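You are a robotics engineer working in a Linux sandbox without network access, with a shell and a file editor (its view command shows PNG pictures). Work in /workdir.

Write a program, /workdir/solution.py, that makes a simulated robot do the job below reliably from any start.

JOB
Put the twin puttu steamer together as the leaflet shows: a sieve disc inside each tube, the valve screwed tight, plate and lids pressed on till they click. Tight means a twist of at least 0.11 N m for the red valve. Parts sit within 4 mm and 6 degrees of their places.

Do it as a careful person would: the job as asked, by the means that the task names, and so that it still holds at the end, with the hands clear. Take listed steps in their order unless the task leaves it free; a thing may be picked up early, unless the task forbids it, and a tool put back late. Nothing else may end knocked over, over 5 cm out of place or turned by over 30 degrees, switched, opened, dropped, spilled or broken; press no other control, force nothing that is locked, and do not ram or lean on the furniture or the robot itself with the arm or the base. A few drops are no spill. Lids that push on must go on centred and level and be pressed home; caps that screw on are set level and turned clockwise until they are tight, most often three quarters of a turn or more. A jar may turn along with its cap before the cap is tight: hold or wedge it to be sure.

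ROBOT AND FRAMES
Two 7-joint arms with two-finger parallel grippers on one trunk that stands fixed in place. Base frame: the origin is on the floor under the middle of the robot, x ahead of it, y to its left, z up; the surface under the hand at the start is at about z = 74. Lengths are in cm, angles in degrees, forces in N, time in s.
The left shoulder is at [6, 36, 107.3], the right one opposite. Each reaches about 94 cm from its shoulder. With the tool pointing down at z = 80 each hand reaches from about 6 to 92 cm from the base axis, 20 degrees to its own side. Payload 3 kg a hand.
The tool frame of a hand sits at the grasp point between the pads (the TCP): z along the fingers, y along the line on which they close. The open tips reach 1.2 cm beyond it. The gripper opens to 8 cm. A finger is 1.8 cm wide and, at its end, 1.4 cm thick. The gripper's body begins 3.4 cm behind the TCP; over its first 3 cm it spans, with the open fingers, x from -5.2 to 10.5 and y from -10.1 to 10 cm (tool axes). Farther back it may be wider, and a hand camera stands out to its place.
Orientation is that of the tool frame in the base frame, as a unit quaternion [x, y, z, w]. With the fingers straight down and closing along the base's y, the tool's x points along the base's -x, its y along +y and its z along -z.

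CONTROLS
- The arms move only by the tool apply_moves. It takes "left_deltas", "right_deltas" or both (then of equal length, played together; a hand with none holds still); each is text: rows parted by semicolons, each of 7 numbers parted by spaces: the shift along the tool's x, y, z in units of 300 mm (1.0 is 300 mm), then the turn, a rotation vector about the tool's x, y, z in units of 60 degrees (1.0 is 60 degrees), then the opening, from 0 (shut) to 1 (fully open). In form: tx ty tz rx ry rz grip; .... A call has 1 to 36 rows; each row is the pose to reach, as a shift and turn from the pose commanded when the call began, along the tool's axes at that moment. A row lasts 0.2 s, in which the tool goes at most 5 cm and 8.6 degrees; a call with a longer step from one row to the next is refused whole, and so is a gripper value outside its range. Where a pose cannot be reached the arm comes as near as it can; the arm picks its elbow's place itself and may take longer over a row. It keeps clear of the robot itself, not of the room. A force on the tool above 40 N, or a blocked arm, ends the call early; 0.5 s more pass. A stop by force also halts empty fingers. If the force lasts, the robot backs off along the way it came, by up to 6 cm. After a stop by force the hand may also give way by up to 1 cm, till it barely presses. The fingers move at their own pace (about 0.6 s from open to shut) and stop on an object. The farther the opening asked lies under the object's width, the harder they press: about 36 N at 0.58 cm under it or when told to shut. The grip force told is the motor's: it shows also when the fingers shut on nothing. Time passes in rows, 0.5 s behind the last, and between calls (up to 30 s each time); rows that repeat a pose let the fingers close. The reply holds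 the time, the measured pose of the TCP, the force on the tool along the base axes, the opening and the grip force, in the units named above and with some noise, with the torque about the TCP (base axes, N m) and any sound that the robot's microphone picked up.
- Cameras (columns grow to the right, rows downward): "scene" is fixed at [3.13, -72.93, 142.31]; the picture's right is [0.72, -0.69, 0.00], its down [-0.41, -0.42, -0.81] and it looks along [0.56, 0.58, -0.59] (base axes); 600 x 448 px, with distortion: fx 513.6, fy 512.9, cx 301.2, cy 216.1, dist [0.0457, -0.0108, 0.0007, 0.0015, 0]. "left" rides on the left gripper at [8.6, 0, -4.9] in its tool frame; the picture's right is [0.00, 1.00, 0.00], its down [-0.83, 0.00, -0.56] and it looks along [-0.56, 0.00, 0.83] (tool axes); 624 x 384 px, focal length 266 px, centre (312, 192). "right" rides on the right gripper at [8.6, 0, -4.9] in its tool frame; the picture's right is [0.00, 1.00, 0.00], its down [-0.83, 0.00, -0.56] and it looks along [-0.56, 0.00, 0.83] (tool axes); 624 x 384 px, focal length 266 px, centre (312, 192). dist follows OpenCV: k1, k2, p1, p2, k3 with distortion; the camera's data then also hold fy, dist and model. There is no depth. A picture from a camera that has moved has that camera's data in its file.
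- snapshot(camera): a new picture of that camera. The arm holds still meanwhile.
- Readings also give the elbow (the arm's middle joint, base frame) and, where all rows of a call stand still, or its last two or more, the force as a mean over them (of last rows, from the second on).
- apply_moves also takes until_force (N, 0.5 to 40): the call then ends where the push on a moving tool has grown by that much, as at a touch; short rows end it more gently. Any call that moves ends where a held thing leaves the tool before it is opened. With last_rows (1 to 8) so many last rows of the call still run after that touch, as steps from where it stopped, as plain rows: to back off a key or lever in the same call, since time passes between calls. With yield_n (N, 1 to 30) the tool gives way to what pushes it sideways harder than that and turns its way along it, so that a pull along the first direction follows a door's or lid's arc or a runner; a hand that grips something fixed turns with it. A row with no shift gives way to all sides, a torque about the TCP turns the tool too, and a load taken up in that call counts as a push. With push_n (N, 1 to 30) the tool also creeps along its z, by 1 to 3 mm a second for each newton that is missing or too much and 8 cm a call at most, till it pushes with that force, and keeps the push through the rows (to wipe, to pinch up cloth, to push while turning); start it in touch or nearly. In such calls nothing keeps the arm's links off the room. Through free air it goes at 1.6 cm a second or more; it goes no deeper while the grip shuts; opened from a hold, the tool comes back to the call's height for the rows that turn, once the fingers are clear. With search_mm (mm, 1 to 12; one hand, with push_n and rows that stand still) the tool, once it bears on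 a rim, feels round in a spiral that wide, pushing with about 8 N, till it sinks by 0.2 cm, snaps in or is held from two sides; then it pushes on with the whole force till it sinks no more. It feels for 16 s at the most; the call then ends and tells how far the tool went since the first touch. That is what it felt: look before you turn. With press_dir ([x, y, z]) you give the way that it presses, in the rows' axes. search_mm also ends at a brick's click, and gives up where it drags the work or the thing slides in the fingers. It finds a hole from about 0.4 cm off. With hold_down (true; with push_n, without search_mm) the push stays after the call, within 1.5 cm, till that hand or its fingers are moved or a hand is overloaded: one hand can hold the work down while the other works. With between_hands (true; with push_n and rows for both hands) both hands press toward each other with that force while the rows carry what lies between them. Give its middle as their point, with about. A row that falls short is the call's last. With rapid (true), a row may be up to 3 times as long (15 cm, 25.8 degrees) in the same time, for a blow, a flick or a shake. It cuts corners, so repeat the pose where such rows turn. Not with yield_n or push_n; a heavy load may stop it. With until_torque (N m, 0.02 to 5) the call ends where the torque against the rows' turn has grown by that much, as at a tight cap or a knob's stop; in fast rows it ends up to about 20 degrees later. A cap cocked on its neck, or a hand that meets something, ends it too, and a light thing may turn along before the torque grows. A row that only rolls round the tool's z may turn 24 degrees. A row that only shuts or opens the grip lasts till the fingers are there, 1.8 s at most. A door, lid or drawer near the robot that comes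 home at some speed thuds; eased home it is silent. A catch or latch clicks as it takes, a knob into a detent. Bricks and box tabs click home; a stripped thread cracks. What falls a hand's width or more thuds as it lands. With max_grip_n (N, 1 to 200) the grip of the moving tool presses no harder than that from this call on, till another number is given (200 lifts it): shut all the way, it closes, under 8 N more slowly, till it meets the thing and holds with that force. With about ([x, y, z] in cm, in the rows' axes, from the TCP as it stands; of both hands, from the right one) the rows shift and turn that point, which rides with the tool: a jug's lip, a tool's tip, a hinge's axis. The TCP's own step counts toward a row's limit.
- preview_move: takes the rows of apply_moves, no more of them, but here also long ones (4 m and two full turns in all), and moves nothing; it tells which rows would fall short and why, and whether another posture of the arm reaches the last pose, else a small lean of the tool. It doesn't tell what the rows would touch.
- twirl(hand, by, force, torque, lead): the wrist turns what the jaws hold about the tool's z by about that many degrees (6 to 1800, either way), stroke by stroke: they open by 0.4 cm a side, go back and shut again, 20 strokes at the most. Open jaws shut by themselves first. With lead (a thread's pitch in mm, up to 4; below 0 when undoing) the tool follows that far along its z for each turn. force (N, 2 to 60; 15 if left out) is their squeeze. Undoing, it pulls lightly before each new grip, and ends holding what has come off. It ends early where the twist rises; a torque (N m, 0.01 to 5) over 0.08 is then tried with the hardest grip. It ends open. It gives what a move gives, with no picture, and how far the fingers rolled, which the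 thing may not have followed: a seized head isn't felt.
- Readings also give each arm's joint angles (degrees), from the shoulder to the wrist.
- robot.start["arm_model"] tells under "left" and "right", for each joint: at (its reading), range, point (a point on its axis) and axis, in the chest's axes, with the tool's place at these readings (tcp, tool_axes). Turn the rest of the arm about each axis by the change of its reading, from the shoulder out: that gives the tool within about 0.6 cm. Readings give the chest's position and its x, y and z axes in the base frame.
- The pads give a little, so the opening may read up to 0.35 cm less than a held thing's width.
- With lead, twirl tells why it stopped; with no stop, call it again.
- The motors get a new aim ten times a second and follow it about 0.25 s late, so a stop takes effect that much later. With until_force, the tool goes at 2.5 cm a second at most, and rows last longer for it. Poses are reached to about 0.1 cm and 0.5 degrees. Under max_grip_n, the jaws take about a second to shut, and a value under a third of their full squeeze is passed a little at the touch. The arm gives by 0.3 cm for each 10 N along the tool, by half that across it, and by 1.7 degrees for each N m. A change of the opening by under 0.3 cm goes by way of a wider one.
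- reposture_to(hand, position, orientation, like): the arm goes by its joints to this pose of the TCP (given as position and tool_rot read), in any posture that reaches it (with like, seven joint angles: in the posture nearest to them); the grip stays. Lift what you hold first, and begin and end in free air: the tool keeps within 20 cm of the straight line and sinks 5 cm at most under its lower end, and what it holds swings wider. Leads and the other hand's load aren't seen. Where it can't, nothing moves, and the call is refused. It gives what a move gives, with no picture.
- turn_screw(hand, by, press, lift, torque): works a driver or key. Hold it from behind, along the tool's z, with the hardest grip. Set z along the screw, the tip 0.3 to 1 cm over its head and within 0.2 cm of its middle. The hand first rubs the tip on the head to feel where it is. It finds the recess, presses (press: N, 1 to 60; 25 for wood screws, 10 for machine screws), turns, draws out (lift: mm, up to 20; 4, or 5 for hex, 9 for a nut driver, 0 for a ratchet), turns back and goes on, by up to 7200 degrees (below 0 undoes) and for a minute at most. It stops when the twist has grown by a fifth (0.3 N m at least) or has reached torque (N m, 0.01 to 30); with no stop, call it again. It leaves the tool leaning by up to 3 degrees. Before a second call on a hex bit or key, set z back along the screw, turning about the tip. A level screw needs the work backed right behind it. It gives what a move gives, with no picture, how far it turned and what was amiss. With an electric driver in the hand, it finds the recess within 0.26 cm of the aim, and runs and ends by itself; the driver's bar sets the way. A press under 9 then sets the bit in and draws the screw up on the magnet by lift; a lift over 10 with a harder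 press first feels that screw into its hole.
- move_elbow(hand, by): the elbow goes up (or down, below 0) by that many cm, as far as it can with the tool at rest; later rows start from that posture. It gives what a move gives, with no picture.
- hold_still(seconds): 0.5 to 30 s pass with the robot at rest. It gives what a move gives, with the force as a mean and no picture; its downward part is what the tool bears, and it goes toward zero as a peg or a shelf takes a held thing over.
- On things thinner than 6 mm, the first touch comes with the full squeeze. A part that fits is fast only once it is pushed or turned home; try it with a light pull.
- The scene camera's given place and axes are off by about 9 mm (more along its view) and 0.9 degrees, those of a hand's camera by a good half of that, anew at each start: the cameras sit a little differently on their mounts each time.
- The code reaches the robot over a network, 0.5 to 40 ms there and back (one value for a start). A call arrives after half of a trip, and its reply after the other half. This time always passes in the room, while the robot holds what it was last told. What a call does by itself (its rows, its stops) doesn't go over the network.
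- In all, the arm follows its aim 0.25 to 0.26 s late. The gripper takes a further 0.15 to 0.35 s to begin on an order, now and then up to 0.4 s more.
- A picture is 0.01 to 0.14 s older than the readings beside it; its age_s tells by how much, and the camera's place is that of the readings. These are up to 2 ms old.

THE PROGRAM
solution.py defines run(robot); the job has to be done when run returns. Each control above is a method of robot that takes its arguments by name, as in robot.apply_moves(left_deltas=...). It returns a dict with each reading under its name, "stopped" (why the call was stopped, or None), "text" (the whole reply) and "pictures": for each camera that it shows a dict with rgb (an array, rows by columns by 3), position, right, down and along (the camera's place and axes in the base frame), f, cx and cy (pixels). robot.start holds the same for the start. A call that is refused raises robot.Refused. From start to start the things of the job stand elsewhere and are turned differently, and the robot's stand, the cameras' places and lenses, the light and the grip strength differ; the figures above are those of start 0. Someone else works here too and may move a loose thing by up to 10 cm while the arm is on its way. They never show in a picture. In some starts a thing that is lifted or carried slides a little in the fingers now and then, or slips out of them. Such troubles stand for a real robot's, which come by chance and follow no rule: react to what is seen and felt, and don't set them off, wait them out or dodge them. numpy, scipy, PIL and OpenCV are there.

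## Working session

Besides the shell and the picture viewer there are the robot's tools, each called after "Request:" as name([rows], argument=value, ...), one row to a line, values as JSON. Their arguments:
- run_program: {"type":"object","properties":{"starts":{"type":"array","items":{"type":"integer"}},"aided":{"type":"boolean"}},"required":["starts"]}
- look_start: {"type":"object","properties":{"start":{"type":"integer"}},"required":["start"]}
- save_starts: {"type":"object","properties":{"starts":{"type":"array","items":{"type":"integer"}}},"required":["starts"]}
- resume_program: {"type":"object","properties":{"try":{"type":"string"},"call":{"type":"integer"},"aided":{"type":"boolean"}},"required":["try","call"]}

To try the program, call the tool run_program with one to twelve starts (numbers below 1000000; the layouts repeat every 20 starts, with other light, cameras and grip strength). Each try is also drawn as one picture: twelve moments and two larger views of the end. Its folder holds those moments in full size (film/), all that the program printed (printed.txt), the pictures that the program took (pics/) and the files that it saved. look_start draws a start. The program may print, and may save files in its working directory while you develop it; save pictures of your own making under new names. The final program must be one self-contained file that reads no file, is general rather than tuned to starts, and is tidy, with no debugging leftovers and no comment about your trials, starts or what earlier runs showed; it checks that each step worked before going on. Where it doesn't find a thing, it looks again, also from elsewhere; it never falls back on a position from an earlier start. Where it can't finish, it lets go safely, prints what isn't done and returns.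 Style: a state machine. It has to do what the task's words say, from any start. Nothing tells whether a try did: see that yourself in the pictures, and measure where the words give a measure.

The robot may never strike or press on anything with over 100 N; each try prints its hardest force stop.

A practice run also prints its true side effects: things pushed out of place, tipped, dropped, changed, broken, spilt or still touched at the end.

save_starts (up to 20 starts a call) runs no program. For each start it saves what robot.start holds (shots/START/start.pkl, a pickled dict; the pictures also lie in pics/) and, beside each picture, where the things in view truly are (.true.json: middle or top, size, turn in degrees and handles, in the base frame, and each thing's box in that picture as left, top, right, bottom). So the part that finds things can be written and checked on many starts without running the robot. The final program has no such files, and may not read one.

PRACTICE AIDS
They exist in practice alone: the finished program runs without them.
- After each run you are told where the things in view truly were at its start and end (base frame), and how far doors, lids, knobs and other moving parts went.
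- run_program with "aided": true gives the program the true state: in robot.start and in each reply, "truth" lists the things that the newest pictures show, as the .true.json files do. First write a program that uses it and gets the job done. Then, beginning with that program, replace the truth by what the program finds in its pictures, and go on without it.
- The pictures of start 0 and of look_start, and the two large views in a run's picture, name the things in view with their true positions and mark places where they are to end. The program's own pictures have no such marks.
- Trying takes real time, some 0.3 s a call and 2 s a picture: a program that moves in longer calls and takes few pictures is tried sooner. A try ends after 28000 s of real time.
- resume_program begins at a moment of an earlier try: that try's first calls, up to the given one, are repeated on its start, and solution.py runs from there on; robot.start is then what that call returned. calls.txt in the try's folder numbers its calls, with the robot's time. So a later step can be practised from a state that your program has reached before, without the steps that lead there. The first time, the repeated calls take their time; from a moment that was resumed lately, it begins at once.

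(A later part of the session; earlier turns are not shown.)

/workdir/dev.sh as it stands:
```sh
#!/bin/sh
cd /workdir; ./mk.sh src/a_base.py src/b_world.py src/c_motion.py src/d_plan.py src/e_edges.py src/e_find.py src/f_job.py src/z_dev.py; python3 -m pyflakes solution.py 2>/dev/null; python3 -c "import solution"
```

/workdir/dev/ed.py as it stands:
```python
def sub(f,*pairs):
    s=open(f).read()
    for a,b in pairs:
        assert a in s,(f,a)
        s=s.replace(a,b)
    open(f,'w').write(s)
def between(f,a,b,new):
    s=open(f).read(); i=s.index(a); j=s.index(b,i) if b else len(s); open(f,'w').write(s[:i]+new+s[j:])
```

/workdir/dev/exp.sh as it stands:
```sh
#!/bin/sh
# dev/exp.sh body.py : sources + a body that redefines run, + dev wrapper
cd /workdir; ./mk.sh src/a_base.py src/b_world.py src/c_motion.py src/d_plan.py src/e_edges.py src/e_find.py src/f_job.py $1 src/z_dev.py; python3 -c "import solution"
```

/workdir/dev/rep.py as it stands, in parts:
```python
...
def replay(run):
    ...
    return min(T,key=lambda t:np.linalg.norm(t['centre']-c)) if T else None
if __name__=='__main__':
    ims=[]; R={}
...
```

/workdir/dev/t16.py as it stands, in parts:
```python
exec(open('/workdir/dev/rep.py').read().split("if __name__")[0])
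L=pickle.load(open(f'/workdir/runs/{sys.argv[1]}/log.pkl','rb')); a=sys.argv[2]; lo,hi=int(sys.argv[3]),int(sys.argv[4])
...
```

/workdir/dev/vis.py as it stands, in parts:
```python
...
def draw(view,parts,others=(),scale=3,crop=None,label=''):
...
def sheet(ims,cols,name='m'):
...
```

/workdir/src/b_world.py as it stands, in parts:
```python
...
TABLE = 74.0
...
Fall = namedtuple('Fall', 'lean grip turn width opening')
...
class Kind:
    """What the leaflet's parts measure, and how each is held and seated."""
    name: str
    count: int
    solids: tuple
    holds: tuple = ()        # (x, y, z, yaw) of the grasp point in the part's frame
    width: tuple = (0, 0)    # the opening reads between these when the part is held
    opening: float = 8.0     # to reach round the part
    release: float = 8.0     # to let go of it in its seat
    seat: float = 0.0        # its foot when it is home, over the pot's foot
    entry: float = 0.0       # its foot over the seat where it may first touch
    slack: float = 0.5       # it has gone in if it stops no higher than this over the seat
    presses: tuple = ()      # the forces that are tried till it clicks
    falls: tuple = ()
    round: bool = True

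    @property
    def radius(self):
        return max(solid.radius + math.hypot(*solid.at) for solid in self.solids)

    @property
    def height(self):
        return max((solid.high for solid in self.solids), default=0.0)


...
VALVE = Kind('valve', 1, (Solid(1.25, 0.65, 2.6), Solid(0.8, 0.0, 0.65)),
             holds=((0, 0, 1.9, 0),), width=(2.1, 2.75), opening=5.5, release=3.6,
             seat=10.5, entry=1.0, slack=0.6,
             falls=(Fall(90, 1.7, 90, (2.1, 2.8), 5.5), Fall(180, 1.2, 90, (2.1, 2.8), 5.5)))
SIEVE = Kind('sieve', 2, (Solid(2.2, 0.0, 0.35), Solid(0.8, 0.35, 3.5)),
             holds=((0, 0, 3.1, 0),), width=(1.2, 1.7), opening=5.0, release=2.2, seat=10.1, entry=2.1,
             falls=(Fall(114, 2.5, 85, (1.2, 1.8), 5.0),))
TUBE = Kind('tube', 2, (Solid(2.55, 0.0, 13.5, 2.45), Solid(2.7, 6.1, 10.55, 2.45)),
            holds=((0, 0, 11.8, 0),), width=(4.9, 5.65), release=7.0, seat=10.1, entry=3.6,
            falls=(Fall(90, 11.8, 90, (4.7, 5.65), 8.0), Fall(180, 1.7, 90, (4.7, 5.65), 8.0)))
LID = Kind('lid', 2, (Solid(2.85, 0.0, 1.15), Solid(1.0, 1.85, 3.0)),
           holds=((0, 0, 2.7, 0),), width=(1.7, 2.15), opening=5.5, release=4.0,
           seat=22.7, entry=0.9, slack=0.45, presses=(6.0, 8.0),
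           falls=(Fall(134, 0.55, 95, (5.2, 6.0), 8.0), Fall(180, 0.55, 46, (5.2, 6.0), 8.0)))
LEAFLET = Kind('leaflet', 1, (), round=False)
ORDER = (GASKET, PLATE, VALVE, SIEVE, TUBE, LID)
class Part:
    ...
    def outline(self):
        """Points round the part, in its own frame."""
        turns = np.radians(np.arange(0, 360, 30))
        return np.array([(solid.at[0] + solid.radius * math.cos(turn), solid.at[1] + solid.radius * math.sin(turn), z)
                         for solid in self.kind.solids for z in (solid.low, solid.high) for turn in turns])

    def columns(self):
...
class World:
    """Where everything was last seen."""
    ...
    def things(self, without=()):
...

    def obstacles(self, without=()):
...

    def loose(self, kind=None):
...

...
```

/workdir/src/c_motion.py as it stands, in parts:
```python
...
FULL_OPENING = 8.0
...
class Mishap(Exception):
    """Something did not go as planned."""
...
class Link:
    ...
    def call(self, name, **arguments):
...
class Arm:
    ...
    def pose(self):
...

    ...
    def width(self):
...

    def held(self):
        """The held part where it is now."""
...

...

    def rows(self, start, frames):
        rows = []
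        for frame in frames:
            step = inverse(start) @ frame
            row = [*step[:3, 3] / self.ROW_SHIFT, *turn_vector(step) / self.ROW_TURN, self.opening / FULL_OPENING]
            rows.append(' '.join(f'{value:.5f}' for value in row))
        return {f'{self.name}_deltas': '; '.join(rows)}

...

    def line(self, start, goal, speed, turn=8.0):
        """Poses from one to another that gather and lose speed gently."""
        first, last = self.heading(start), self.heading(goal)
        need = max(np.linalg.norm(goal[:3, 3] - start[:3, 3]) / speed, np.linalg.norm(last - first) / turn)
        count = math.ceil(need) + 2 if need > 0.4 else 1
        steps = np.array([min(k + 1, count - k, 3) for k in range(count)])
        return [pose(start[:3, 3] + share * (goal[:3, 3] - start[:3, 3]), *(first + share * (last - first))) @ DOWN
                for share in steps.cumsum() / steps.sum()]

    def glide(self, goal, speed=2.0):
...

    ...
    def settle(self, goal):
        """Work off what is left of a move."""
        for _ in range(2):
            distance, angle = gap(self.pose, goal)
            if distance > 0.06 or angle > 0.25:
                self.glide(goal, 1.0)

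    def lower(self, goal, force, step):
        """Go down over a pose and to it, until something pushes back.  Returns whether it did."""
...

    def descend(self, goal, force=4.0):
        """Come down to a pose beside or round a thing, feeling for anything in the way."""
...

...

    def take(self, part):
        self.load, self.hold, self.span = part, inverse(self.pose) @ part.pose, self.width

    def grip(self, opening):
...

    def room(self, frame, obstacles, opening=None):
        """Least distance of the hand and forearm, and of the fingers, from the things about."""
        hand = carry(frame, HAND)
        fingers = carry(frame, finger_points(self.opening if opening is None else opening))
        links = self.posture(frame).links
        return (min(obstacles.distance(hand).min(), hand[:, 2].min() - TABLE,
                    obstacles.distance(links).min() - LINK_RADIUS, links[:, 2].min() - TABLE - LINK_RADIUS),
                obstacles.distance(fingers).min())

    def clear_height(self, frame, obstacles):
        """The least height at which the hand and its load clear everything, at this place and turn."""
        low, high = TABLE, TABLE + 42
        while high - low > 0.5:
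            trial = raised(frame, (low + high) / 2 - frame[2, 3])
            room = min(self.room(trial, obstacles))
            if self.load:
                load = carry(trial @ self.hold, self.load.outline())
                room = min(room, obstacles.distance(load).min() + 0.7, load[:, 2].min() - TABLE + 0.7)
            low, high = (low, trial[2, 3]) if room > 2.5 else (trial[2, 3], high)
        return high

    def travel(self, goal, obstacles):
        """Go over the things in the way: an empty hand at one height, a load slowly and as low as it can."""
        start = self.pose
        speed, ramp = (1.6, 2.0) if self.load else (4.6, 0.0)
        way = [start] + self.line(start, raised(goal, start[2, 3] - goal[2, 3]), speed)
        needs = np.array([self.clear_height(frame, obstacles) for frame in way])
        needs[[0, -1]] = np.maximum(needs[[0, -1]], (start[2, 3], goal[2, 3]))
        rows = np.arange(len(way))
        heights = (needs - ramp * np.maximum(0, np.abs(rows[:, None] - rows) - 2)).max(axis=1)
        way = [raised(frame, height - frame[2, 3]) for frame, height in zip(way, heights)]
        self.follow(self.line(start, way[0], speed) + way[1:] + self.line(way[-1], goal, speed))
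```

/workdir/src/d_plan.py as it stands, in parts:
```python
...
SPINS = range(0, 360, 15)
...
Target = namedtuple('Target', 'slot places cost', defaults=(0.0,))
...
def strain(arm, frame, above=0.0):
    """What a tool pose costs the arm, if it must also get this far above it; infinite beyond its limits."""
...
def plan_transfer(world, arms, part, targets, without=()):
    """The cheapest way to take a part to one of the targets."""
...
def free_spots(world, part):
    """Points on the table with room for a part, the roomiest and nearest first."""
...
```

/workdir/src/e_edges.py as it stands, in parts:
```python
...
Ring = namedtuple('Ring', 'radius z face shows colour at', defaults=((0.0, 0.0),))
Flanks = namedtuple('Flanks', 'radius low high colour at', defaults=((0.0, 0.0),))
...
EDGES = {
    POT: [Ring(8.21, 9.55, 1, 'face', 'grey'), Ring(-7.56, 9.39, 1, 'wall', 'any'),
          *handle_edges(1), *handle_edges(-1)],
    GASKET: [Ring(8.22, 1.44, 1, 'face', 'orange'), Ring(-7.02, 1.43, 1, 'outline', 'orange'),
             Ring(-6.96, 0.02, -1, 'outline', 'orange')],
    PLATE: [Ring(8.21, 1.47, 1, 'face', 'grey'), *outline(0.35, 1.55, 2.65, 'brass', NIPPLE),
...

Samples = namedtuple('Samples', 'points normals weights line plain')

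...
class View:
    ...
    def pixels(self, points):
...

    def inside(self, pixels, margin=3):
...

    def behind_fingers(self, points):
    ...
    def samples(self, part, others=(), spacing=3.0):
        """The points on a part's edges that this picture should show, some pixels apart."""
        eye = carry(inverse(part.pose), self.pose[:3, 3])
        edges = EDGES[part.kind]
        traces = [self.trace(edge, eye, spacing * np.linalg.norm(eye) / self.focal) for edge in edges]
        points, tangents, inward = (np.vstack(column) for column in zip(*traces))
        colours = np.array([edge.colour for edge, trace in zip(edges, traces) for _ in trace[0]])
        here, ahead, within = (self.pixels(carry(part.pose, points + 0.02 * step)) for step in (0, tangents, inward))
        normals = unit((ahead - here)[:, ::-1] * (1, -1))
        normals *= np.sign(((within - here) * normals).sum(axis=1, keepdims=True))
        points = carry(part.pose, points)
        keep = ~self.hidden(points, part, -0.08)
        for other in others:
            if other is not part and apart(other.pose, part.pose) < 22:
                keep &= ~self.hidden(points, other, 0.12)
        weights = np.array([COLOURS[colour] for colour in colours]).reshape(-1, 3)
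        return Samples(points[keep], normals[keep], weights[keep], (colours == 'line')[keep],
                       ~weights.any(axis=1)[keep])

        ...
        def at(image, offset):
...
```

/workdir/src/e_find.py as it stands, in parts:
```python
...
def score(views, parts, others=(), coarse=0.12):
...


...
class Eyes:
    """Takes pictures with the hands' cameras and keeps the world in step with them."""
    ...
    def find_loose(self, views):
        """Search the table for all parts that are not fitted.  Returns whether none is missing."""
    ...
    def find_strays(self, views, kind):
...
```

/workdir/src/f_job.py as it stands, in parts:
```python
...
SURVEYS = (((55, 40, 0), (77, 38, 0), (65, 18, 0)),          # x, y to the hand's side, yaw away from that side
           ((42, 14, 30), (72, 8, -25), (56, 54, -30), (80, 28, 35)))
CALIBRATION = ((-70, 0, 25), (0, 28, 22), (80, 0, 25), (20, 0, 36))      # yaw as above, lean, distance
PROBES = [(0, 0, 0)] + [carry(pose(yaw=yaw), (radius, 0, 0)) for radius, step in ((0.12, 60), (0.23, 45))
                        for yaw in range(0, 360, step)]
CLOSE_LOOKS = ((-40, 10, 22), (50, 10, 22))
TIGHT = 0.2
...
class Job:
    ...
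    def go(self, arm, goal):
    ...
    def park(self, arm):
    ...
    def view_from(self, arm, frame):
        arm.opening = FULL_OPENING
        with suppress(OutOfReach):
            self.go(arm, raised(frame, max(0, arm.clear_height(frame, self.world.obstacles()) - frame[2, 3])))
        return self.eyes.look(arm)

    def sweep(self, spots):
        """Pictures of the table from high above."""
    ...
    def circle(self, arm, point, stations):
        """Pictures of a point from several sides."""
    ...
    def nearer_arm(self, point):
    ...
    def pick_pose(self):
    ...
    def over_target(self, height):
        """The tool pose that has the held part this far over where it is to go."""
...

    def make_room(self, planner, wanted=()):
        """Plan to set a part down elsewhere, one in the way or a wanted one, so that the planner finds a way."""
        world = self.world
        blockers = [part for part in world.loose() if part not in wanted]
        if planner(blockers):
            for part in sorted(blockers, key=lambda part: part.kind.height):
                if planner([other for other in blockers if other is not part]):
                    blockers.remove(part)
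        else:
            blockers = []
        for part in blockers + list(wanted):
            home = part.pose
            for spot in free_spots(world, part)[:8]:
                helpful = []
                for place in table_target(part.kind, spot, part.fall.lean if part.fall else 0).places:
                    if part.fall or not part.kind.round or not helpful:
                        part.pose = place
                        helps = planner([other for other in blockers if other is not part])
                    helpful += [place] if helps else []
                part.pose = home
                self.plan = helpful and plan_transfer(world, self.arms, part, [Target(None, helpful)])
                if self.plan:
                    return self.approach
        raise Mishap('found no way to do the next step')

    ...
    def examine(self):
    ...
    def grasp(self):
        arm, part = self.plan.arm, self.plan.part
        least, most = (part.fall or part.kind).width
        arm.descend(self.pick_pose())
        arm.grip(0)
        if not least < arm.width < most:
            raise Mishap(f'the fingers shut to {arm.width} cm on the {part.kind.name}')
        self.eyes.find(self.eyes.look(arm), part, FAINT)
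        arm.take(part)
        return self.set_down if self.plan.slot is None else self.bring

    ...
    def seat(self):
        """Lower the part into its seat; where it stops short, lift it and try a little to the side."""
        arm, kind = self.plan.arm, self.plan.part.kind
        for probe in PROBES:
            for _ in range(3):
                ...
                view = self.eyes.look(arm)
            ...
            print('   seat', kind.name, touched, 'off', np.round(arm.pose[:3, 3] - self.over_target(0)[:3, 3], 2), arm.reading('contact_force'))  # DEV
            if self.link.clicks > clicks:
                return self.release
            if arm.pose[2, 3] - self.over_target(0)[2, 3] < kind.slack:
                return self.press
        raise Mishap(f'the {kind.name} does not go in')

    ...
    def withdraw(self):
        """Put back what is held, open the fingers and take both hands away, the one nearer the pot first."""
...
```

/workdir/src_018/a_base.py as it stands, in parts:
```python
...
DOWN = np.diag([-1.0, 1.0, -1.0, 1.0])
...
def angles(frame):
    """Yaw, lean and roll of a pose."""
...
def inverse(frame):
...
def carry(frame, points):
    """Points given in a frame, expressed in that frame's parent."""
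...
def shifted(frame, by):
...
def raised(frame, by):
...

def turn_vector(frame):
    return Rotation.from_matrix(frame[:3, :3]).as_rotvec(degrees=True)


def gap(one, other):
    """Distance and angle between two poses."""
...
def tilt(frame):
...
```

```bash
cd /workdir; grep -c "passed its limit" runs/01[6-9]*/out.txt | grep -v ":0"; grep -h "passed its limit" runs/01[6-9]*/out.txt | cut -c1-120; python3 - <<'E'
import pickle
L=pickle.load(open('/workdir/runs/019_start56/log.pkl','rb')); print(L[263]['r']['text'][:900]); print(L[263]['kw'])
L=pickle.load(open('/workdir/runs/019_start57/log.pkl','rb')); print(L[59]['r']['text'][:900]); print(L[59]['kw'])
E
```

```text
runs/019_start56/out.txt:1
runs/019_start57/out.txt:1
[264 555s] stopped stopped in row 1 (right hand): the force on the tool passed its limit at 40 N (the readings are from 
[60 142s] stopped stopped in row 1 (left hand): the force on the tool passed its limit at 40 N (the readings are from af
time: 554.6
left_position: [42.18, 45.99, 105.95]
left_tool_rot: [0.001, 1.0, 0.002, -0.001]
left_contact_force: [0.5, 0.2, -0.7]
left_mean force: [-0.31, -0.02, 0.05]
left_torque: [-0.02, 0.05, 0.01]
left_gripper_width: 2.22
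left_gripper_force: 0.0
left_joint angles: [-22.6, -30.1, 6.9, 150.0, 3.7, 60.0, -18.6]
left_elbow: [-1.85, 31.7, 138.84]
right_position: [38.0, 1.59, 85.89]
right_tool_rot: [-0.381, 0.925, -0.002, -0.002]
right_contact_force: [-0.5, 0.1, -0.2]
right_mean force: [-0.01, -0.49, 1.05]
right_torque: [0.13, 0.0, -0.01]
right_gripper_width: 5.15
right_gripper_force: 33.7
right_joint angles: [65.3, 13.1, -15.0, 138.5, 6.8, 29.2, -0.1]
right_elbow: [14.43, -23.09, 136.37]
right joints allow a turn about the tool's z of: [150.0, -220.0]
chest position: [0.03, 0.0, 107.3]
chest axes: [[1.0, 0.0, 0.0], [0.0, 1.0, -0.0001], [0.0, 0.0001, 1.0]]
stops so far: 1, the hardest at 4
{'right_deltas': '0.00000 -0.00000 0.00000 0.00000 -0.00000 0.00000 0.00000; 0.00000 -0.00000 0.00000 0.00000 -0.00000 0.00000 0.00000; 0.00000 -0.00000 0.00000 0.00000 -0.00000 0.00000 0.00000'}
time: 141.6
left_position: [38.75, 16.01, 77.13]
left_tool_rot: [-0.524, 0.845, -0.057, -0.093]
left_contact_force: [0.5, 0.0, -0.7]
left_mean force: [-0.37, 0.14, 0.86]
left_torque: [-0.05, 0.04, -0.02]
left_gripper_width: 6.04
left_gripper_force: 42.2
left_joint angles: [-4.6, 20.3, 31.9, 156.2, 15.9, 7.0, 73.4]
left_elbow: [23.51, 33.15, 134.42]
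right_position: [42.11, -45.92, 105.98]
right_tool_rot: [0.001, 1.0, 0.0, -0.001]
right_contact_force: [-0.6, 0.0, -0.6]
right_mean force: [0.1, 0.0, 0.1]
right_torque: [-0.02, -0.03, -0.01]
right_gripper_width: 2.81
right_gripper_force: 0.1
right_joint angles: [-37.9, -32.1, 21.2, 149.8, 12.6, 61.3, -25.8]
right_elbow: [-0.4, -27.3, 138.07]
left joints allow a turn about the tool's z of: [350.0, -70.0]
chest position: [0.03, 0.01, 107.3]
chest axes: [[1.0, 0.0, -0.0001], [0.0, 1.0, 0.0], [0.0001, 0.0, 1.0]]
stops so far: 1, the hardest at 40 
{'left_deltas': '-0.00000 -0.00000 0.00000 0.00000 0.00000 -0.00000 0.00000; -0.00000 -0.00000 0.00000 0.00000 0.00000 -0.00000 0.00000; -0.00000 -0.00000 0.00000 0.00000 0.00000 -0.00000 0.00000'}
```

```bash
cd /workdir; python3 - <<'E'
import sys; sys.path.insert(0,'dev')
from ed import *
sub('src/a_base.py',('''def turn_vector(frame):''','''def at_height(frame, height):
    return raised(frame, height - frame[2, 3])


def ring(radius, count):
    """Points spread evenly round a level circle."""
    turns = np.linspace(0, 2 * math.pi, count, endpoint=False)
    return radius * np.column_stack([np.cos(turns), np.sin(turns), 0 * turns])


def turn_vector(frame):'''))
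sub('src/b_world.py',("    falls: tuple = ()\n","    pegged: bool = False     # whether it goes over a close-fitting peg\n    falls: tuple = ()\n"),
("seat=10.5, entry=1.0, slack=0.6,","seat=10.5, entry=1.0, slack=0.45, pegged=True,"),
("release=2.2, seat=10.1, entry=2.1,\n","release=2.2,\n             seat=10.1, entry=2.1, slack=0.4, pegged=True,\n"),
('''        turns = np.radians(np.arange(0, 360, 30))
        return np.array([(solid.at[0] + solid.radius * math.cos(turn), solid.at[1] + solid.radius * math.sin(turn), z)
                         for solid in self.kind.solids for z in (solid.low, solid.high) for turn in turns])
''','''        return np.vstack([ring(solid.radius, 12) + (*solid.at, z)
                          for solid in self.kind.solids for z in (solid.low, solid.high)])
'''))
between('src/c_motion.py','    def rows(self','    def line(self','''    def rows(self, start, frames, openings):
        rows = []
        for frame, opening in zip(frames, itertools.chain(openings, itertools.repeat(self.opening))):
            step = inverse(start) @ frame
            row = [*step[:3, 3] / self.ROW_SHIFT, *turn_vector(step) / self.ROW_TURN, opening / FULL_OPENING]
            rows.append(' '.join(f'{value:.5f}' for value in row))
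        return {f'{self.name}_deltas': '; '.join(rows)}

    def play(self, frames, rest=1, openings=(), **options):
        """Go through poses, one to a row.  Returns why the robot stopped early, or None."""
        start, frames = self.pose, list(frames) + [frames[-1]] * rest
        self.link.last_arm, self.aim = self, frames[-1]
        while frames:
            count = 1
            while count < min(len(frames), self.ROWS) and gap(start, frames[count])[1] < 172:
                count += 1
            stopped = self.link.call('apply_moves', **self.rows(start, frames[:count], openings), **options)['stopped']
            if self.load and self.width < self.span - 0.7:
                lost, self.load = self.load, None
                raise Mishap(f'the {lost.kind.name} slipped out of the fingers')
            if stopped:
                return stopped
            start, frames = frames[count - 1], frames[count:]
        return None

''')
sub('src/c_motion.py',("if distance > 0.06 or angle > 0.25:","if distance > 0.15 or angle > 0.6:"),
('''    def take(self, part):''','''    def feel_round(self, middle):
        """Bear lightly on a peg and circle over it, wider and wider.  Returns whether the tool has sunk."""
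        top = self.pose[2, 3]
        for radius in (0.09, 0.17, 0.25, 0.33):
            level = at_height(middle, self.pose[2, 3])
            self.play([shifted(level, point) for point in ring(radius, round(90 * radius) + 1)] + [level],
                      rest=2, push_n=2, press_dir=(-level[2, :3]).tolist())
            if self.pose[2, 3] < top - 0.2:
                return True
        return False

    def take(self, part):'''),
('''    def room(self, frame''','''    def shut_on(self, name, least, most):
        """Shut the fingers, in small steps over the widths where they should meet the thing."""
        steps = np.arange(most + 0.2, least - 0.5, -0.4)
        self.opening = 0.0
        self.play([self.pose] * len(steps), rest=2, openings=steps)
        if not least < self.width < most:
            raise Mishap(f'the fingers shut to {self.width} cm on the {name}')

    def room(self, frame'''),
("trial = raised(frame, (low + high) / 2 - frame[2, 3])","trial = at_height(frame, (low + high) / 2)"),
("raised(goal, start[2, 3] - goal[2, 3])","at_height(goal, start[2, 3])"),
("raised(frame, height - frame[2, 3]) for","at_height(frame, height) for"))
sub('src/f_job.py',('''PROBES = [(0, 0, 0)] + [carry(pose(yaw=yaw), (radius, 0, 0)) for radius, step in ((0.12, 60), (0.23, 45))
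                        for yaw in range(0, 360, step)]
''','''PROBES = [(0, 0, 0), (0, 0, 0), *ring(0.16, 4)]
'''),
('''        least, most = (part.fall or part.kind).width
        arm.descend(self.pick_pose())
        arm.grip(0)
        if not least < arm.width < most:
            raise Mishap(f'the fingers shut to {arm.width} cm on the {part.kind.name}')
''','''        arm.descend(self.pick_pose())
        arm.shut_on(part.kind.name, *(part.fall or part.kind).width)
'''),
('''        arm.grip(0)
        if not VALVE.width[0] < arm.width < VALVE.width[1]:
            raise Mishap(f'the fingers shut to {arm.width} cm on the valve')
''','''        arm.shut_on(VALVE.name, *VALVE.width)
'''),
("self.go(arm, raised(frame, max(0, arm.clear_height(frame, self.world.obstacles()) - frame[2, 3])))","self.go(arm, at_height(frame, max(frame[2, 3], arm.clear_height(frame, self.world.obstacles()))))"),
('''    def make_room(self''','''    def shortfall(self):
        """How far the held part is over where it is to go."""
        return self.plan.arm.pose[2, 3] - self.over_target(0)[2, 3]

    def make_room(self'''),
('''            if self.link.clicks > clicks:
                return self.release
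            if arm.pose[2, 3] - self.over_target(0)[2, 3] < kind.slack:
''','''            if kind.pegged and self.shortfall() > kind.slack and arm.feel_round(goal):
                arm.lower(at_height(arm.pose, goal[2, 3]), 2.5, 0.1)
                print('   felt', np.round(arm.pose[:3, 3] - self.over_target(0)[:3, 3], 2))  # DEV
            if self.link.clicks > clicks:
                return self.release
            if self.shortfall() < kind.slack:
'''))
E
./dev.sh; grep -h "seat valve\|seat sieve" runs/01[6-9]*/out.txt | awk '{print $4,$0}' | sed 's/.*seat \([a-z]*\).*off \[\([^]]*\)\].*/\1 \2/' | awk '{print $1,$4}' | sort -k1,1 -k2,2n | awk '{a[$1]=a[$1]" "$2} END{for(k in a) print k,a[k]}'
```

```text
sieve  -0.03 -0.02 -0.02 -0. -0. -0. 0. 0. seat seat seat seat seat seat seat seat 0.01 0.02 0.02 0.02 0.03 0.03 0.04 0.04 0.05 0.05 0.05 0.06 0.07 0.07 0.08 0.09 0.09 0.22 0.6 0.62 0.69 0.75 0.83
valve  -0.1 -0.01 -0. seat seat seat seat seat seat 0.02 0.02 0.03 0.03 0.04 0.04 0.05 0.05 0.05 0.05 0.16 0.51 0.72 0.74 0.74 0.79 0.8 0.8 0.81 0.82 0.82 0.84 0.84 0.85 0.85 0.85 0.85 0.86 0.86 0.87 0.87 0.87 0.88 0.89 0.91 0.91 0.92 0.92 0.93 0.93 0.93 0.94 0.97
```

```bash
cd /workdir; cat > dev/x_drop.py <<'E'
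_Job = Job
class Job(_Job):
    """dev: drop some parts first"""
    todo = None; STOP = True
    def choose(self):
        if self.todo is None:
            self.rng = np.random.default_rng(int(abs(self.link.robot.start['pictures']['scene']['position'][0] * 1000)))
            self.todo = [p for k in DROPS for p in self.world.loose(k)]; self.dropping = True
        while self.todo:
            part = self.todo.pop(0)
            self.plan = plan_transfer(self.world, self.arms, part, [Target(None, [part.pose @ pose(yaw=s) for s in SPINS])]) if part in self.world.parts else None
            if self.plan: return self.approach
        if self.dropping:
            self.dropping = False; self.doubtful |= set(DROPS); self.withdraw()
            if self.STOP:
                self.sweep(SURVEYS[0]); T = []
                self.sweep(SURVEYS[1])
                for p in self.world.loose():
                    if p.kind in DROPS:
                        self.circle(self.nearer_arm(p.middle), p.middle, CLOSE_LOOKS)
                return None
            return self.survey
        return _Job.choose(self)
    def set_down(self):
        if not self.dropping: return _Job.set_down(self)
        arm, part = self.plan.arm, self.plan.part
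        spots = [s for s in free_spots(self.world, part) if s[1] * arm.side > -5 and 48 < s[0] < 70]; spot = spots[0] if spots else part.middle
        for lean in (self.rng.uniform(70, 85), 70, 60):
            ways = [pose((*spot[:2], TABLE + (16 if part.kind is TUBE else 13)), yaw, s * lean) @ DOWN for yaw in range(-90, 91, 15) for s in (1, -1)]
            f = min(ways, key=lambda f: strain(arm, f))
            if strain(arm, f) < 8: break
        up = max(f[2, 3], arm.clear_height(f, self.world.obstacles([part])))
        self.go(arm, at_height(f, up)); print('DROP', part.kind.name, np.round(arm.pose[:3, 3]), np.round(angles(f @ DOWN)))
        at = arm.held().middle; arm.load = None; arm.grip(8); arm.glide(raised(arm.pose, 8))
        part.pose = pose((*at[:2], TABLE)); self.park(arm)
        return self.choose
DROPS = (TUBE, LID, SIEVE, VALVE)
E
dev/exp.sh dev/x_drop.py
```

```text
(no output)
```

Request:
run_program(starts=[60,68,72,74], aided=true)

```text
start 60: the program ran to its end; ended at 543 s after 216 calls; force stops 0; side effects: none; picture: runs/024_start60/film.png
truly, at the start (base frame, cm): puttu pot middle [57.9, -3.6, 78.7], turned 176.0 degrees; orange gasket middle [69.8, -27.9, 74.8], turned -90.0 degrees; sieve disc middle [71.7, 38.9, 75.8], turned -94.0 degrees; puttu tube middle [50.4, -22.9, 80.7], turned -106.0 degrees; sieve disc middle [57.6, 38.2, 75.8], turned 147.0 degrees; puttu tube middle [67.6, -48.1, 80.7], turned -107.0 degrees; socket plate middle [61.4, 20.7, 75.8], turned -63.0 degrees; red valve middle [39.7, 10.1, 75.3], turned 168.0 degrees; tube lid middle [49.7, -35.8, 75.5], turned 179.0 degrees; tube lid middle [52.7, -51.5, 75.5], turned 128.0 degrees; leaflet middle [87.0, -6.2, 87.3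], turned -90.0 degrees
truly, at the end (base frame, cm): puttu pot middle [57.9, -3.6, 78.7], turned 176.0 degrees; orange gasket middle [69.8, -27.9, 74.7], turned -90.0 degrees; sieve disc middle [64.3, 37.3, 75.8], turned -95.0 degrees; puttu tube middle [45.6, -25.6, 76.8], turned -76.0 degrees; sieve disc middle [54.1, 33.2, 75.8], turned 152.0 degrees; puttu tube middle [58.2, -41.1, 76.8], turned 14.0 degrees; socket plate middle [61.4, 20.7, 75.8], turned -63.0 degrees; red valve middle [39.7, 10.1, 75.3], turned 168.0 degrees; tube lid middle [46.9, -36.0, 75.5], turned -151.0 degrees; tube lid middle [56.9, -16.5, 75.8], turned -126.0 degrees

start 68: the program ran to its end; ended at 388 s after 178 calls; force stops 0; side effects: pt disc0 on the floor; picture: runs/024_start68/film.png
truly, at the start (base frame, cm): puttu pot middle [60.8, -6.7, 78.7], turned -16.0 degrees; orange gasket middle [80.0, -28.7, 74.8], turned -89.0 degrees; sieve disc middle [79.7, 25.6, 75.8], turned 63.0 degrees; puttu tube middle [65.2, -27.1, 80.7], turned -132.0 degrees; sieve disc middle [76.9, 15.2, 75.8], turned -64.0 degrees; puttu tube middle [46.4, -27.1, 80.7], turned -12.0 degrees; socket plate middle [62.0, 15.0, 75.8], turned -90.0 degrees; red valve middle [49.8, 27.3, 75.3], turned 146.0 degrees; tube lid middle [62.6, -59.8, 75.5], turned 158.0 degrees; tube lid middle [71.6, -44.0, 75.5], turned -65.0 degrees
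truly, at the end (base frame, cm): puttu pot middle [60.8, -6.7, 78.7], turned -16.0 degrees; orange gasket middle [80.0, -28.7, 74.8], turned -89.0 degrees; puttu tube middle [46.8, -42.8, 76.8], turned -105.0 degrees; sieve disc middle [65.4, 42.6, 75.4], turned 81.0 degrees; puttu tube middle [55.0, -29.0, 76.8], turned -50.0 degrees; socket plate middle [62.0, 15.0, 75.8], turned -90.0 degrees; red valve middle [62.7, 28.4, 75.2], turned -65.0 degrees; tube lid middle [66.3, -35.9, 75.5], turned -70.0 degrees; tube lid middle [67.9, -57.4, 75.5], turned -145.0 degrees

start 72: the program ran to its end; ended at 407 s after 182 calls; force stops 0; side effects: none; picture: runs/024_start72/film.png
truly, at the start (base frame, cm): puttu pot middle [69.6, -3.6, 78.7], turned 92.0 degrees; orange gasket middle [79.1, -35.5, 74.8], turned -84.0 degrees; sieve disc middle [44.3, 8.9, 75.8], turned -116.0 degrees; puttu tube middle [53.2, -8.1, 80.7], turned -106.0 degrees; sieve disc middle [81.0, 22.9, 75.8], turned -125.0 degrees; puttu tube middle [42.5, -23.6, 80.7], turned -4.0 degrees; socket plate middle [64.5, 19.4, 75.8], turned -87.0 degrees; red valve middle [63.7, 32.3, 75.3], turned 134.0 degrees; tube lid middle [47.7, -37.7, 75.5], turned -106.0 degrees; tube lid middle [63.6, -30.7, 75.5], turned -165.0 degrees; leaflet middle [94.0, -12.2, 87.3], turned -84.0 degrees
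truly, at the end (base frame, cm): puttu pot middle [69.6, -3.6, 78.7], turned 92.0 degrees; orange gasket middle [79.1, -35.5, 74.8], turned -84.0 degrees; sieve disc middle [50.6, -5.0, 75.8], turned 179.0 degrees; puttu tube middle [51.2, 39.2, 76.8], turned -45.0 degrees; sieve disc middle [62.8, 7.1, 75.4], turned 25.0 degrees; puttu tube middle [45.6, -10.3, 76.8], turned -105.0 degrees; socket plate middle [64.5, 19.4, 75.8], turned -87.0 degrees; red valve middle [70.9, 27.1, 75.2], turned -30.0 degrees; tube lid middle [68.3, -33.2, 76.3], turned -75.0 degrees; tube lid middle [64.5, -29.0, 75.5], turned 166.0 degrees

start 74: the program ran to its end; ended at 535 s after 202 calls; force stops 0; side effects: none; picture: runs/024_start74/film.png
truly, at the start (base frame, cm): puttu pot middle [53.4, 10.4, 78.7], turned 167.0 degrees; orange gasket middle [70.3, -22.7, 74.8], turned -95.0 degrees; sieve disc middle [58.5, 34.4, 75.8], turned -58.0 degrees; puttu tube middle [52.9, -12.3, 80.7], turned -103.0 degrees; sieve disc middle [68.5, -7.5, 75.8], turned -122.0 degrees; puttu tube middle [76.4, -49.5, 80.7], turned -38.0 degrees; socket plate middle [45.1, 34.4, 75.8], turned 93.0 degrees; red valve middle [68.8, 28.6, 75.3], turned 168.0 degrees; tube lid middle [46.6, -48.3, 75.5], turned -155.0 degrees; tube lid middle [62.1, -40.3, 75.5], turned 88.0 degrees; leaflet middle [89.4, -2.7, 87.3], turned -95.0 degrees
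truly, at the end (base frame, cm): puttu pot middle [53.4, 10.4, 78.7], turned 167.0 degrees; orange gasket middle [70.3, -22.7, 74.7], turned -95.0 degrees; sieve disc middle [60.4, 35.2, 75.8], turned -57.0 degrees; puttu tube middle [59.0, 30.8, 76.8], turned -151.0 degrees; sieve disc middle [69.3, -12.6, 75.4], turned -128.0 degrees; puttu tube middle [47.2, -2.8, 76.8], turned -120.0 degrees; socket plate middle [45.0, 34.4, 75.8], turned 93.0 degrees; red valve middle [68.8, 28.6, 75.3], turned 168.0 degrees; tube lid middle [62.6, -16.3, 76.4], turned -129.0 degrees; tube lid middle [67.4, -56.8, 75.5], turned 12.0 degrees
```

```bash
cd /workdir; for s in 60 68 72 74; do echo "--- $s"; grep "DROP\|: the\|Trace\|Error\|END" runs/024_start$s/out.txt | cut -c1-170; done; cat > dev/t17.py <<'E'
exec(open('/workdir/dev/rep.py').read().split("if __name__")[0])
ims=[]
for run in ['024_start60','024_start68','024_start72','024_start74']:
    V=replay(run); V=[v for v in V if v.state=='choose']
    T=[]
    for v in V:
        for t in v.true:
            if t['tilt']>5 and not any(u['name']==t['name'] and np.linalg.norm(np.subtract(u['centre'],t['centre']))<1 for u in T): T.append(t)
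    for t in T:
        print(run,{k:t[k] for k in t if k!='box'})
        c=np.array(t['centre']); S=[v for v in V if v.inside(v.pixels(c),40) and not v.behind_fingers(c)]
        S.sort(key=lambda v:np.linalg.norm(v.pose[:3,3]-c))
        for v in S[:2]:
            d=np.linalg.norm(v.pose[:3,3]-c); w=(17 if 'tube'==t['name'][-4:] else 8)*266/d
            ims.append(draw(v,[],scale=230/w,crop=(c,w,w),label='%s %d t%d'%(run[-2:],v.index,t['tilt'])))
sheet(ims,7)
E
python3 dev/t17.py
```

```text
--- 60
[41 101s] DROP tube [ 52. -24.  90.] [15. 74.  0.]
[53 125s] DROP tube [ 64. -44.  90.] [-75.  80.   0.]
[65 150s] DROP lid [ 52. -36.  93.] [ 0. 74.  0.]
[77 176s] DROP lid [ 56. -20.  89.] [60. 72.  0.]
[90 204s] DROP sieve [52. 32. 87.] [ 0. 72.  0.]
[97 218s] approach: the sieve is no longer where it was
[216 543s] END wall 778
--- 68
[40 101s] DROP tube [ 52. -44.  90.] [-15.  81.   0.]
[52 125s] DROP tube [ 56. -28.  90.] [45. 77.  0.]
[65 152s] DROP lid [ 64. -44.  87.] [-75.  81.   0.]
[78 180s] DROP lid [ 64. -32.  87.] [-60.  78.   0.]
[90 208s] DROP sieve [60. 40. 87.] [60. 83.  0.]
[102 236s] DROP sieve [52. 44. 87.] [15. 70.  0.]
[115 262s] DROP valve [56. 28. 87.] [-45.  76.   0.]
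[178 388s] END wall 412
--- 72
[41 105s] DROP tube [56. 44. 90.] [45. 75.  0.]
[53 129s] DROP tube [ 52. -12.  90.] [-15.  80.   0.]
[66 154s] DROP lid [ 56. -24.  87.] [-30.  76.   0.]
[78 179s] DROP lid [ 60. -44.  87.] [45. 83.  0.]
[91 209s] DROP sieve [52. -0. 88.] [30. 79.  0.]
[103 235s] DROP sieve [52.  8. 87.] [-75.  73.   0.]
[116 264s] DROP valve [52. 28. 87.] [-15.  71.   0.]
[182 407s] END wall 419
--- 74
[40 105s] DROP tube [60. 24. 90.] [-60.  71.   0.]
[53 134s] DROP tube [56. -8. 90.] [-30.  76.   0.]
[65 159s] DROP lid [ 64. -44.  87.] [-75.  71.   0.]
[77 186s] DROP lid [ 52. -20.  91.] [15. 71.  0.]
[89 213s] DROP sieve [68. -4. 87.] [-75.  77.   0.]
[94 229s] approach: the sieve is no longer where it was
[202 535s] END wall 776
024_start60 {'name': 'puttu tube', 'centre': [45.6, -25.6, 76.8], 'size': [5.5, 5.5, 13.5], 'yaw': -76.0, 'tilt': 90, 'foot_top_z': [72.9, 80.6]}
024_start60 {'name': 'puttu tube', 'centre': [58.2, -41.1, 76.8], 'size': [5.5, 5.5, 13.5], 'yaw': 14.0, 'tilt': 90, 'foot_top_z': [73.5, 80.0]}
024_start60 {'name': 'tube lid', 'centre': [56.9, -16.5, 75.8], 'size': [6.0, 6.0, 3.1], 'yaw': -126.0, 'tilt': 131, 'foot_top_z': [71.9, 79.8]}
024_start68 {'name': 'sieve disc', 'centre': [64.8, 88.5, 1.4], 'size': [4.4, 4.4, 3.6], 'yaw': 164.0, 'tilt': 112, 'foot_top_z': [-1.8, 4.5]}
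024_start68 {'name': 'sieve disc', 'centre': [65.4, 42.6, 75.4], 'size': [4.4, 4.4, 3.6], 'yaw': 81.0, 'tilt': 113, 'foot_top_z': [72.1, 78.7]}
024_start68 {'name': 'puttu tube', 'centre': [55.0, -29.0, 76.8], 'size': [5.5, 5.5, 13.5], 'yaw': -50.0, 'tilt': 90, 'foot_top_z': [72.9, 80.6]}
024_start68 {'name': 'red valve', 'centre': [62.7, 28.4, 75.2], 'size': [2.6, 2.6, 2.6], 'yaw': -65.0, 'tilt': 90, 'foot_top_z': [73.5, 76.9]}
024_start68 {'name': 'tube lid', 'centre': [66.3, -35.9, 75.5], 'size': [6.0, 6.0, 3.1], 'yaw': -70.0, 'tilt': 180, 'foot_top_z': [74.0, 77.1]}
024_start68 {'name': 'puttu tube', 'centre': [46.8, -42.8, 76.8], 'size': [5.5, 5.5, 13.5], 'yaw': -105.0, 'tilt': 90, 'foot_top_z': [72.9, 80.6]}
024_start72 {'name': 'puttu tube', 'centre': [51.2, 39.2, 76.8], 'size': [5.5, 5.5, 13.5], 'yaw': -45.0, 'tilt': 90, 'foot_top_z': [73.0, 80.5]}
024_start72 {'name': 'sieve disc', 'centre': [62.8, 7.1, 75.4], 'size': [4.4, 4.4, 3.6], 'yaw': 25.0, 'tilt': 112, 'foot_top_z': [72.2, 78.5]}
024_start72 {'name': 'puttu tube', 'centre': [45.6, -10.3, 76.8], 'size': [5.5, 5.5, 13.5], 'yaw': -105.0, 'tilt': 90, 'foot_top_z': [73.3, 80.3]}
024_start72 {'name': 'red valve', 'centre': [70.9, 27.1, 75.2], 'size': [2.6, 2.6, 2.6], 'yaw': -30.0, 'tilt': 90, 'foot_top_z': [73.5, 76.9]}
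024_start72 {'name': 'tube lid', 'centre': [68.3, -33.2, 76.3], 'size': [6.0, 6.0, 3.1], 'yaw': -75.0, 'tilt': 16, 'foot_top_z': [73.7, 78.9]}
024_start74 {'name': 'puttu tube', 'centre': [59.0, 30.8, 76.8], 'size': [5.5, 5.5, 13.5], 'yaw': -151.0, 'tilt': 90, 'foot_top_z': [73.3, 80.3]}
024_start74 {'name': 'sieve disc', 'centre': [69.3, -12.6, 75.4], 'size': [4.4, 4.4, 3.6], 'yaw': -128.0, 'tilt': 113, 'foot_top_z': [72.1, 78.7]}
024_start74 {'name': 'puttu tube', 'centre': [47.2, -2.8, 76.8], 'size': [5.5, 5.5, 13.5], 'yaw': -120.0, 'tilt': 90, 'foot_top_z': [73.1, 80.4]}
024_start74 {'name': 'tube lid', 'centre': [62.6, -16.3, 76.4], 'size': [6.0, 6.0, 3.1], 'yaw': -129.0, 'tilt': 19, 'foot_top_z': [74.0, 78.9]}
```

View /workdir/view/m.png

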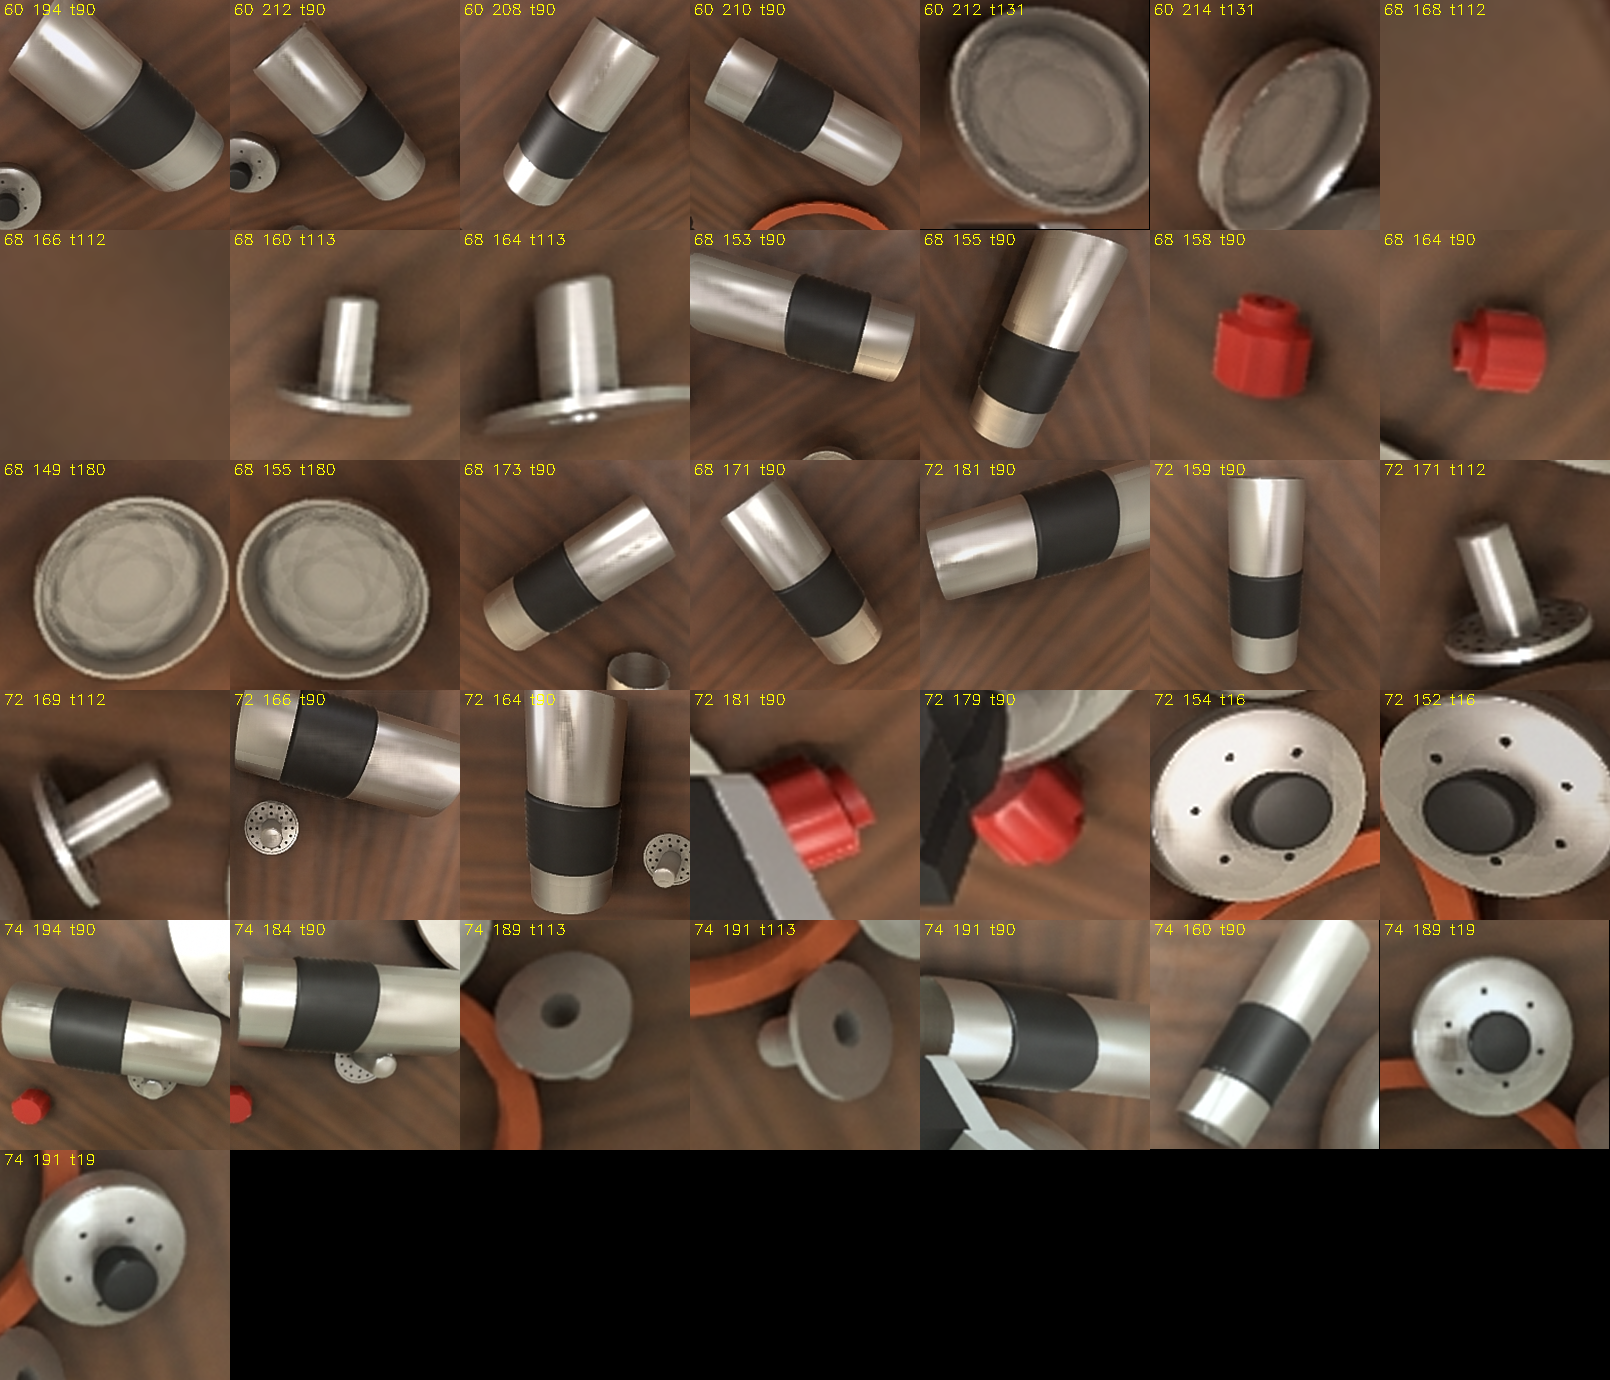

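```bash
cd /workdir; python3 - <<'E'
import sys; sys.path.insert(0,'dev')
from ed import *
sub('src/e_edges.py',('''Samples = namedtuple''','''FALLEN_EDGES = {
    VALVE: outline(1.27, 0.67, 2.58, 'red') + outline(0.8, 0.0, 0.65, 'red'),
    SIEVE: outline(2.2, 0.0, 0.33, 'pale') + outline(0.8, 0.35, 3.48, 'pale'),
    TUBE: [Ring(2.55, 0.0, -1, 'outline', 'pale'), Flanks(2.55, 0.0, 6.1, 'pale'), *EDGES[TUBE][1:],
           Ring(2.55, 13.5, 1, 'outline', 'pale'), Flanks(2.55, 10.55, 13.5, 'pale')],
    LID: outline(2.85, 0.0, 1.08, 'pale') + outline(1.0, 1.86, 2.93, 'dark'),
}

Samples = namedtuple'''),
("edges = EDGES[part.kind]","edges = (FALLEN_EDGES if part.fall else EDGES)[part.kind]"))
sub('src/b_world.py',("Fall(114, 2.5","Fall(113, 2.5"),("Fall(134, 0.55","Fall(131, 0.55"))
E
cat > dev/t18.py <<'E'
exec(open('/workdir/dev/rep.py').read().split("if __name__")[0])
ims=[]
for run in sys.argv[1:]:
    V=replay(run); V=[v for v in V if v.state=='choose']; T=[]
    for v in V:
        for t in v.true:
            if not any(u['name']==t['name'] and np.linalg.norm(np.subtract(u['centre'],t['centre']))<1 for u in T): T.append(t)
    w=World(); w.pot=V[0].world[0]; E=Eyes.__new__(Eyes); E.world=w; views=V[:14]; t0=time.time()
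    def report(tag):
        print(run,tag,'%.0fs'%(time.time()-t0))
        for t in T:
            if t['name']=='puttu pot': continue
            P=[p for p in w.parts if p.kind is BYT[t['name']]]; p=min(P,key=lambda p:np.linalg.norm(p.middle-t['centre']),default=None)
            if p is None or np.linalg.norm(p.middle-t['centre'])>.25 or t['tilt']>3 or tilt(p.pose)>3: print('  ',t['name'],t['centre'],t['tilt'],'->',p and (np.round(p.middle-t['centre'],2),round(tilt(p.pose)),p.perched))
    E.find_loose(views)
    for kind in filter(w.missing,ORDER): E.find_strays(views,kind)
    report('strays')
    for p in w.loose():
        if p.kind in (TUBE,LID,VALVE,SIEVE):
            S=[v for v in V if v.inside(v.pixels(p.middle),50) and not v.behind_fingers(p.middle)]; S.sort(key=lambda v:np.linalg.norm(v.pose[:3,3]-p.middle))
            E.examine(S[:2],p)
    report('examined')
    for p in w.loose():
        if tilt(p.pose)>3:
            S=[v for v in V if v.inside(v.pixels(p.middle),50) and not v.behind_fingers(p.middle)]; S.sort(key=lambda v:np.linalg.norm(v.pose[:3,3]-p.middle))
            for v in S[:2]:
                d=np.linalg.norm(v.pose[:3,3]-p.middle); k=(17 if p.kind is TUBE else 8)*266/d
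                ims.append(draw(v,[p],w.things(),scale=230/k,crop=(p.middle,k,k),label='%s %d %.2f'%(run[-2:],v.index,score([v],[p],w.things()))))
sheet(ims,7,'m'+sys.argv[1][-2:])
E
(python3 dev/t18.py 024_start60 024_start68 > /tmp/a.txt 2>&1 & python3 dev/t18.py 024_start72 024_start74 > /tmp/b.txt 2>&1; wait); cat /tmp/a.txt /tmp/b.txt | grep -v "True$"
```

```text
Still running in the background as job /tmp/bash_jobs.1000/540f6eedbd43 (pid 5582).
```

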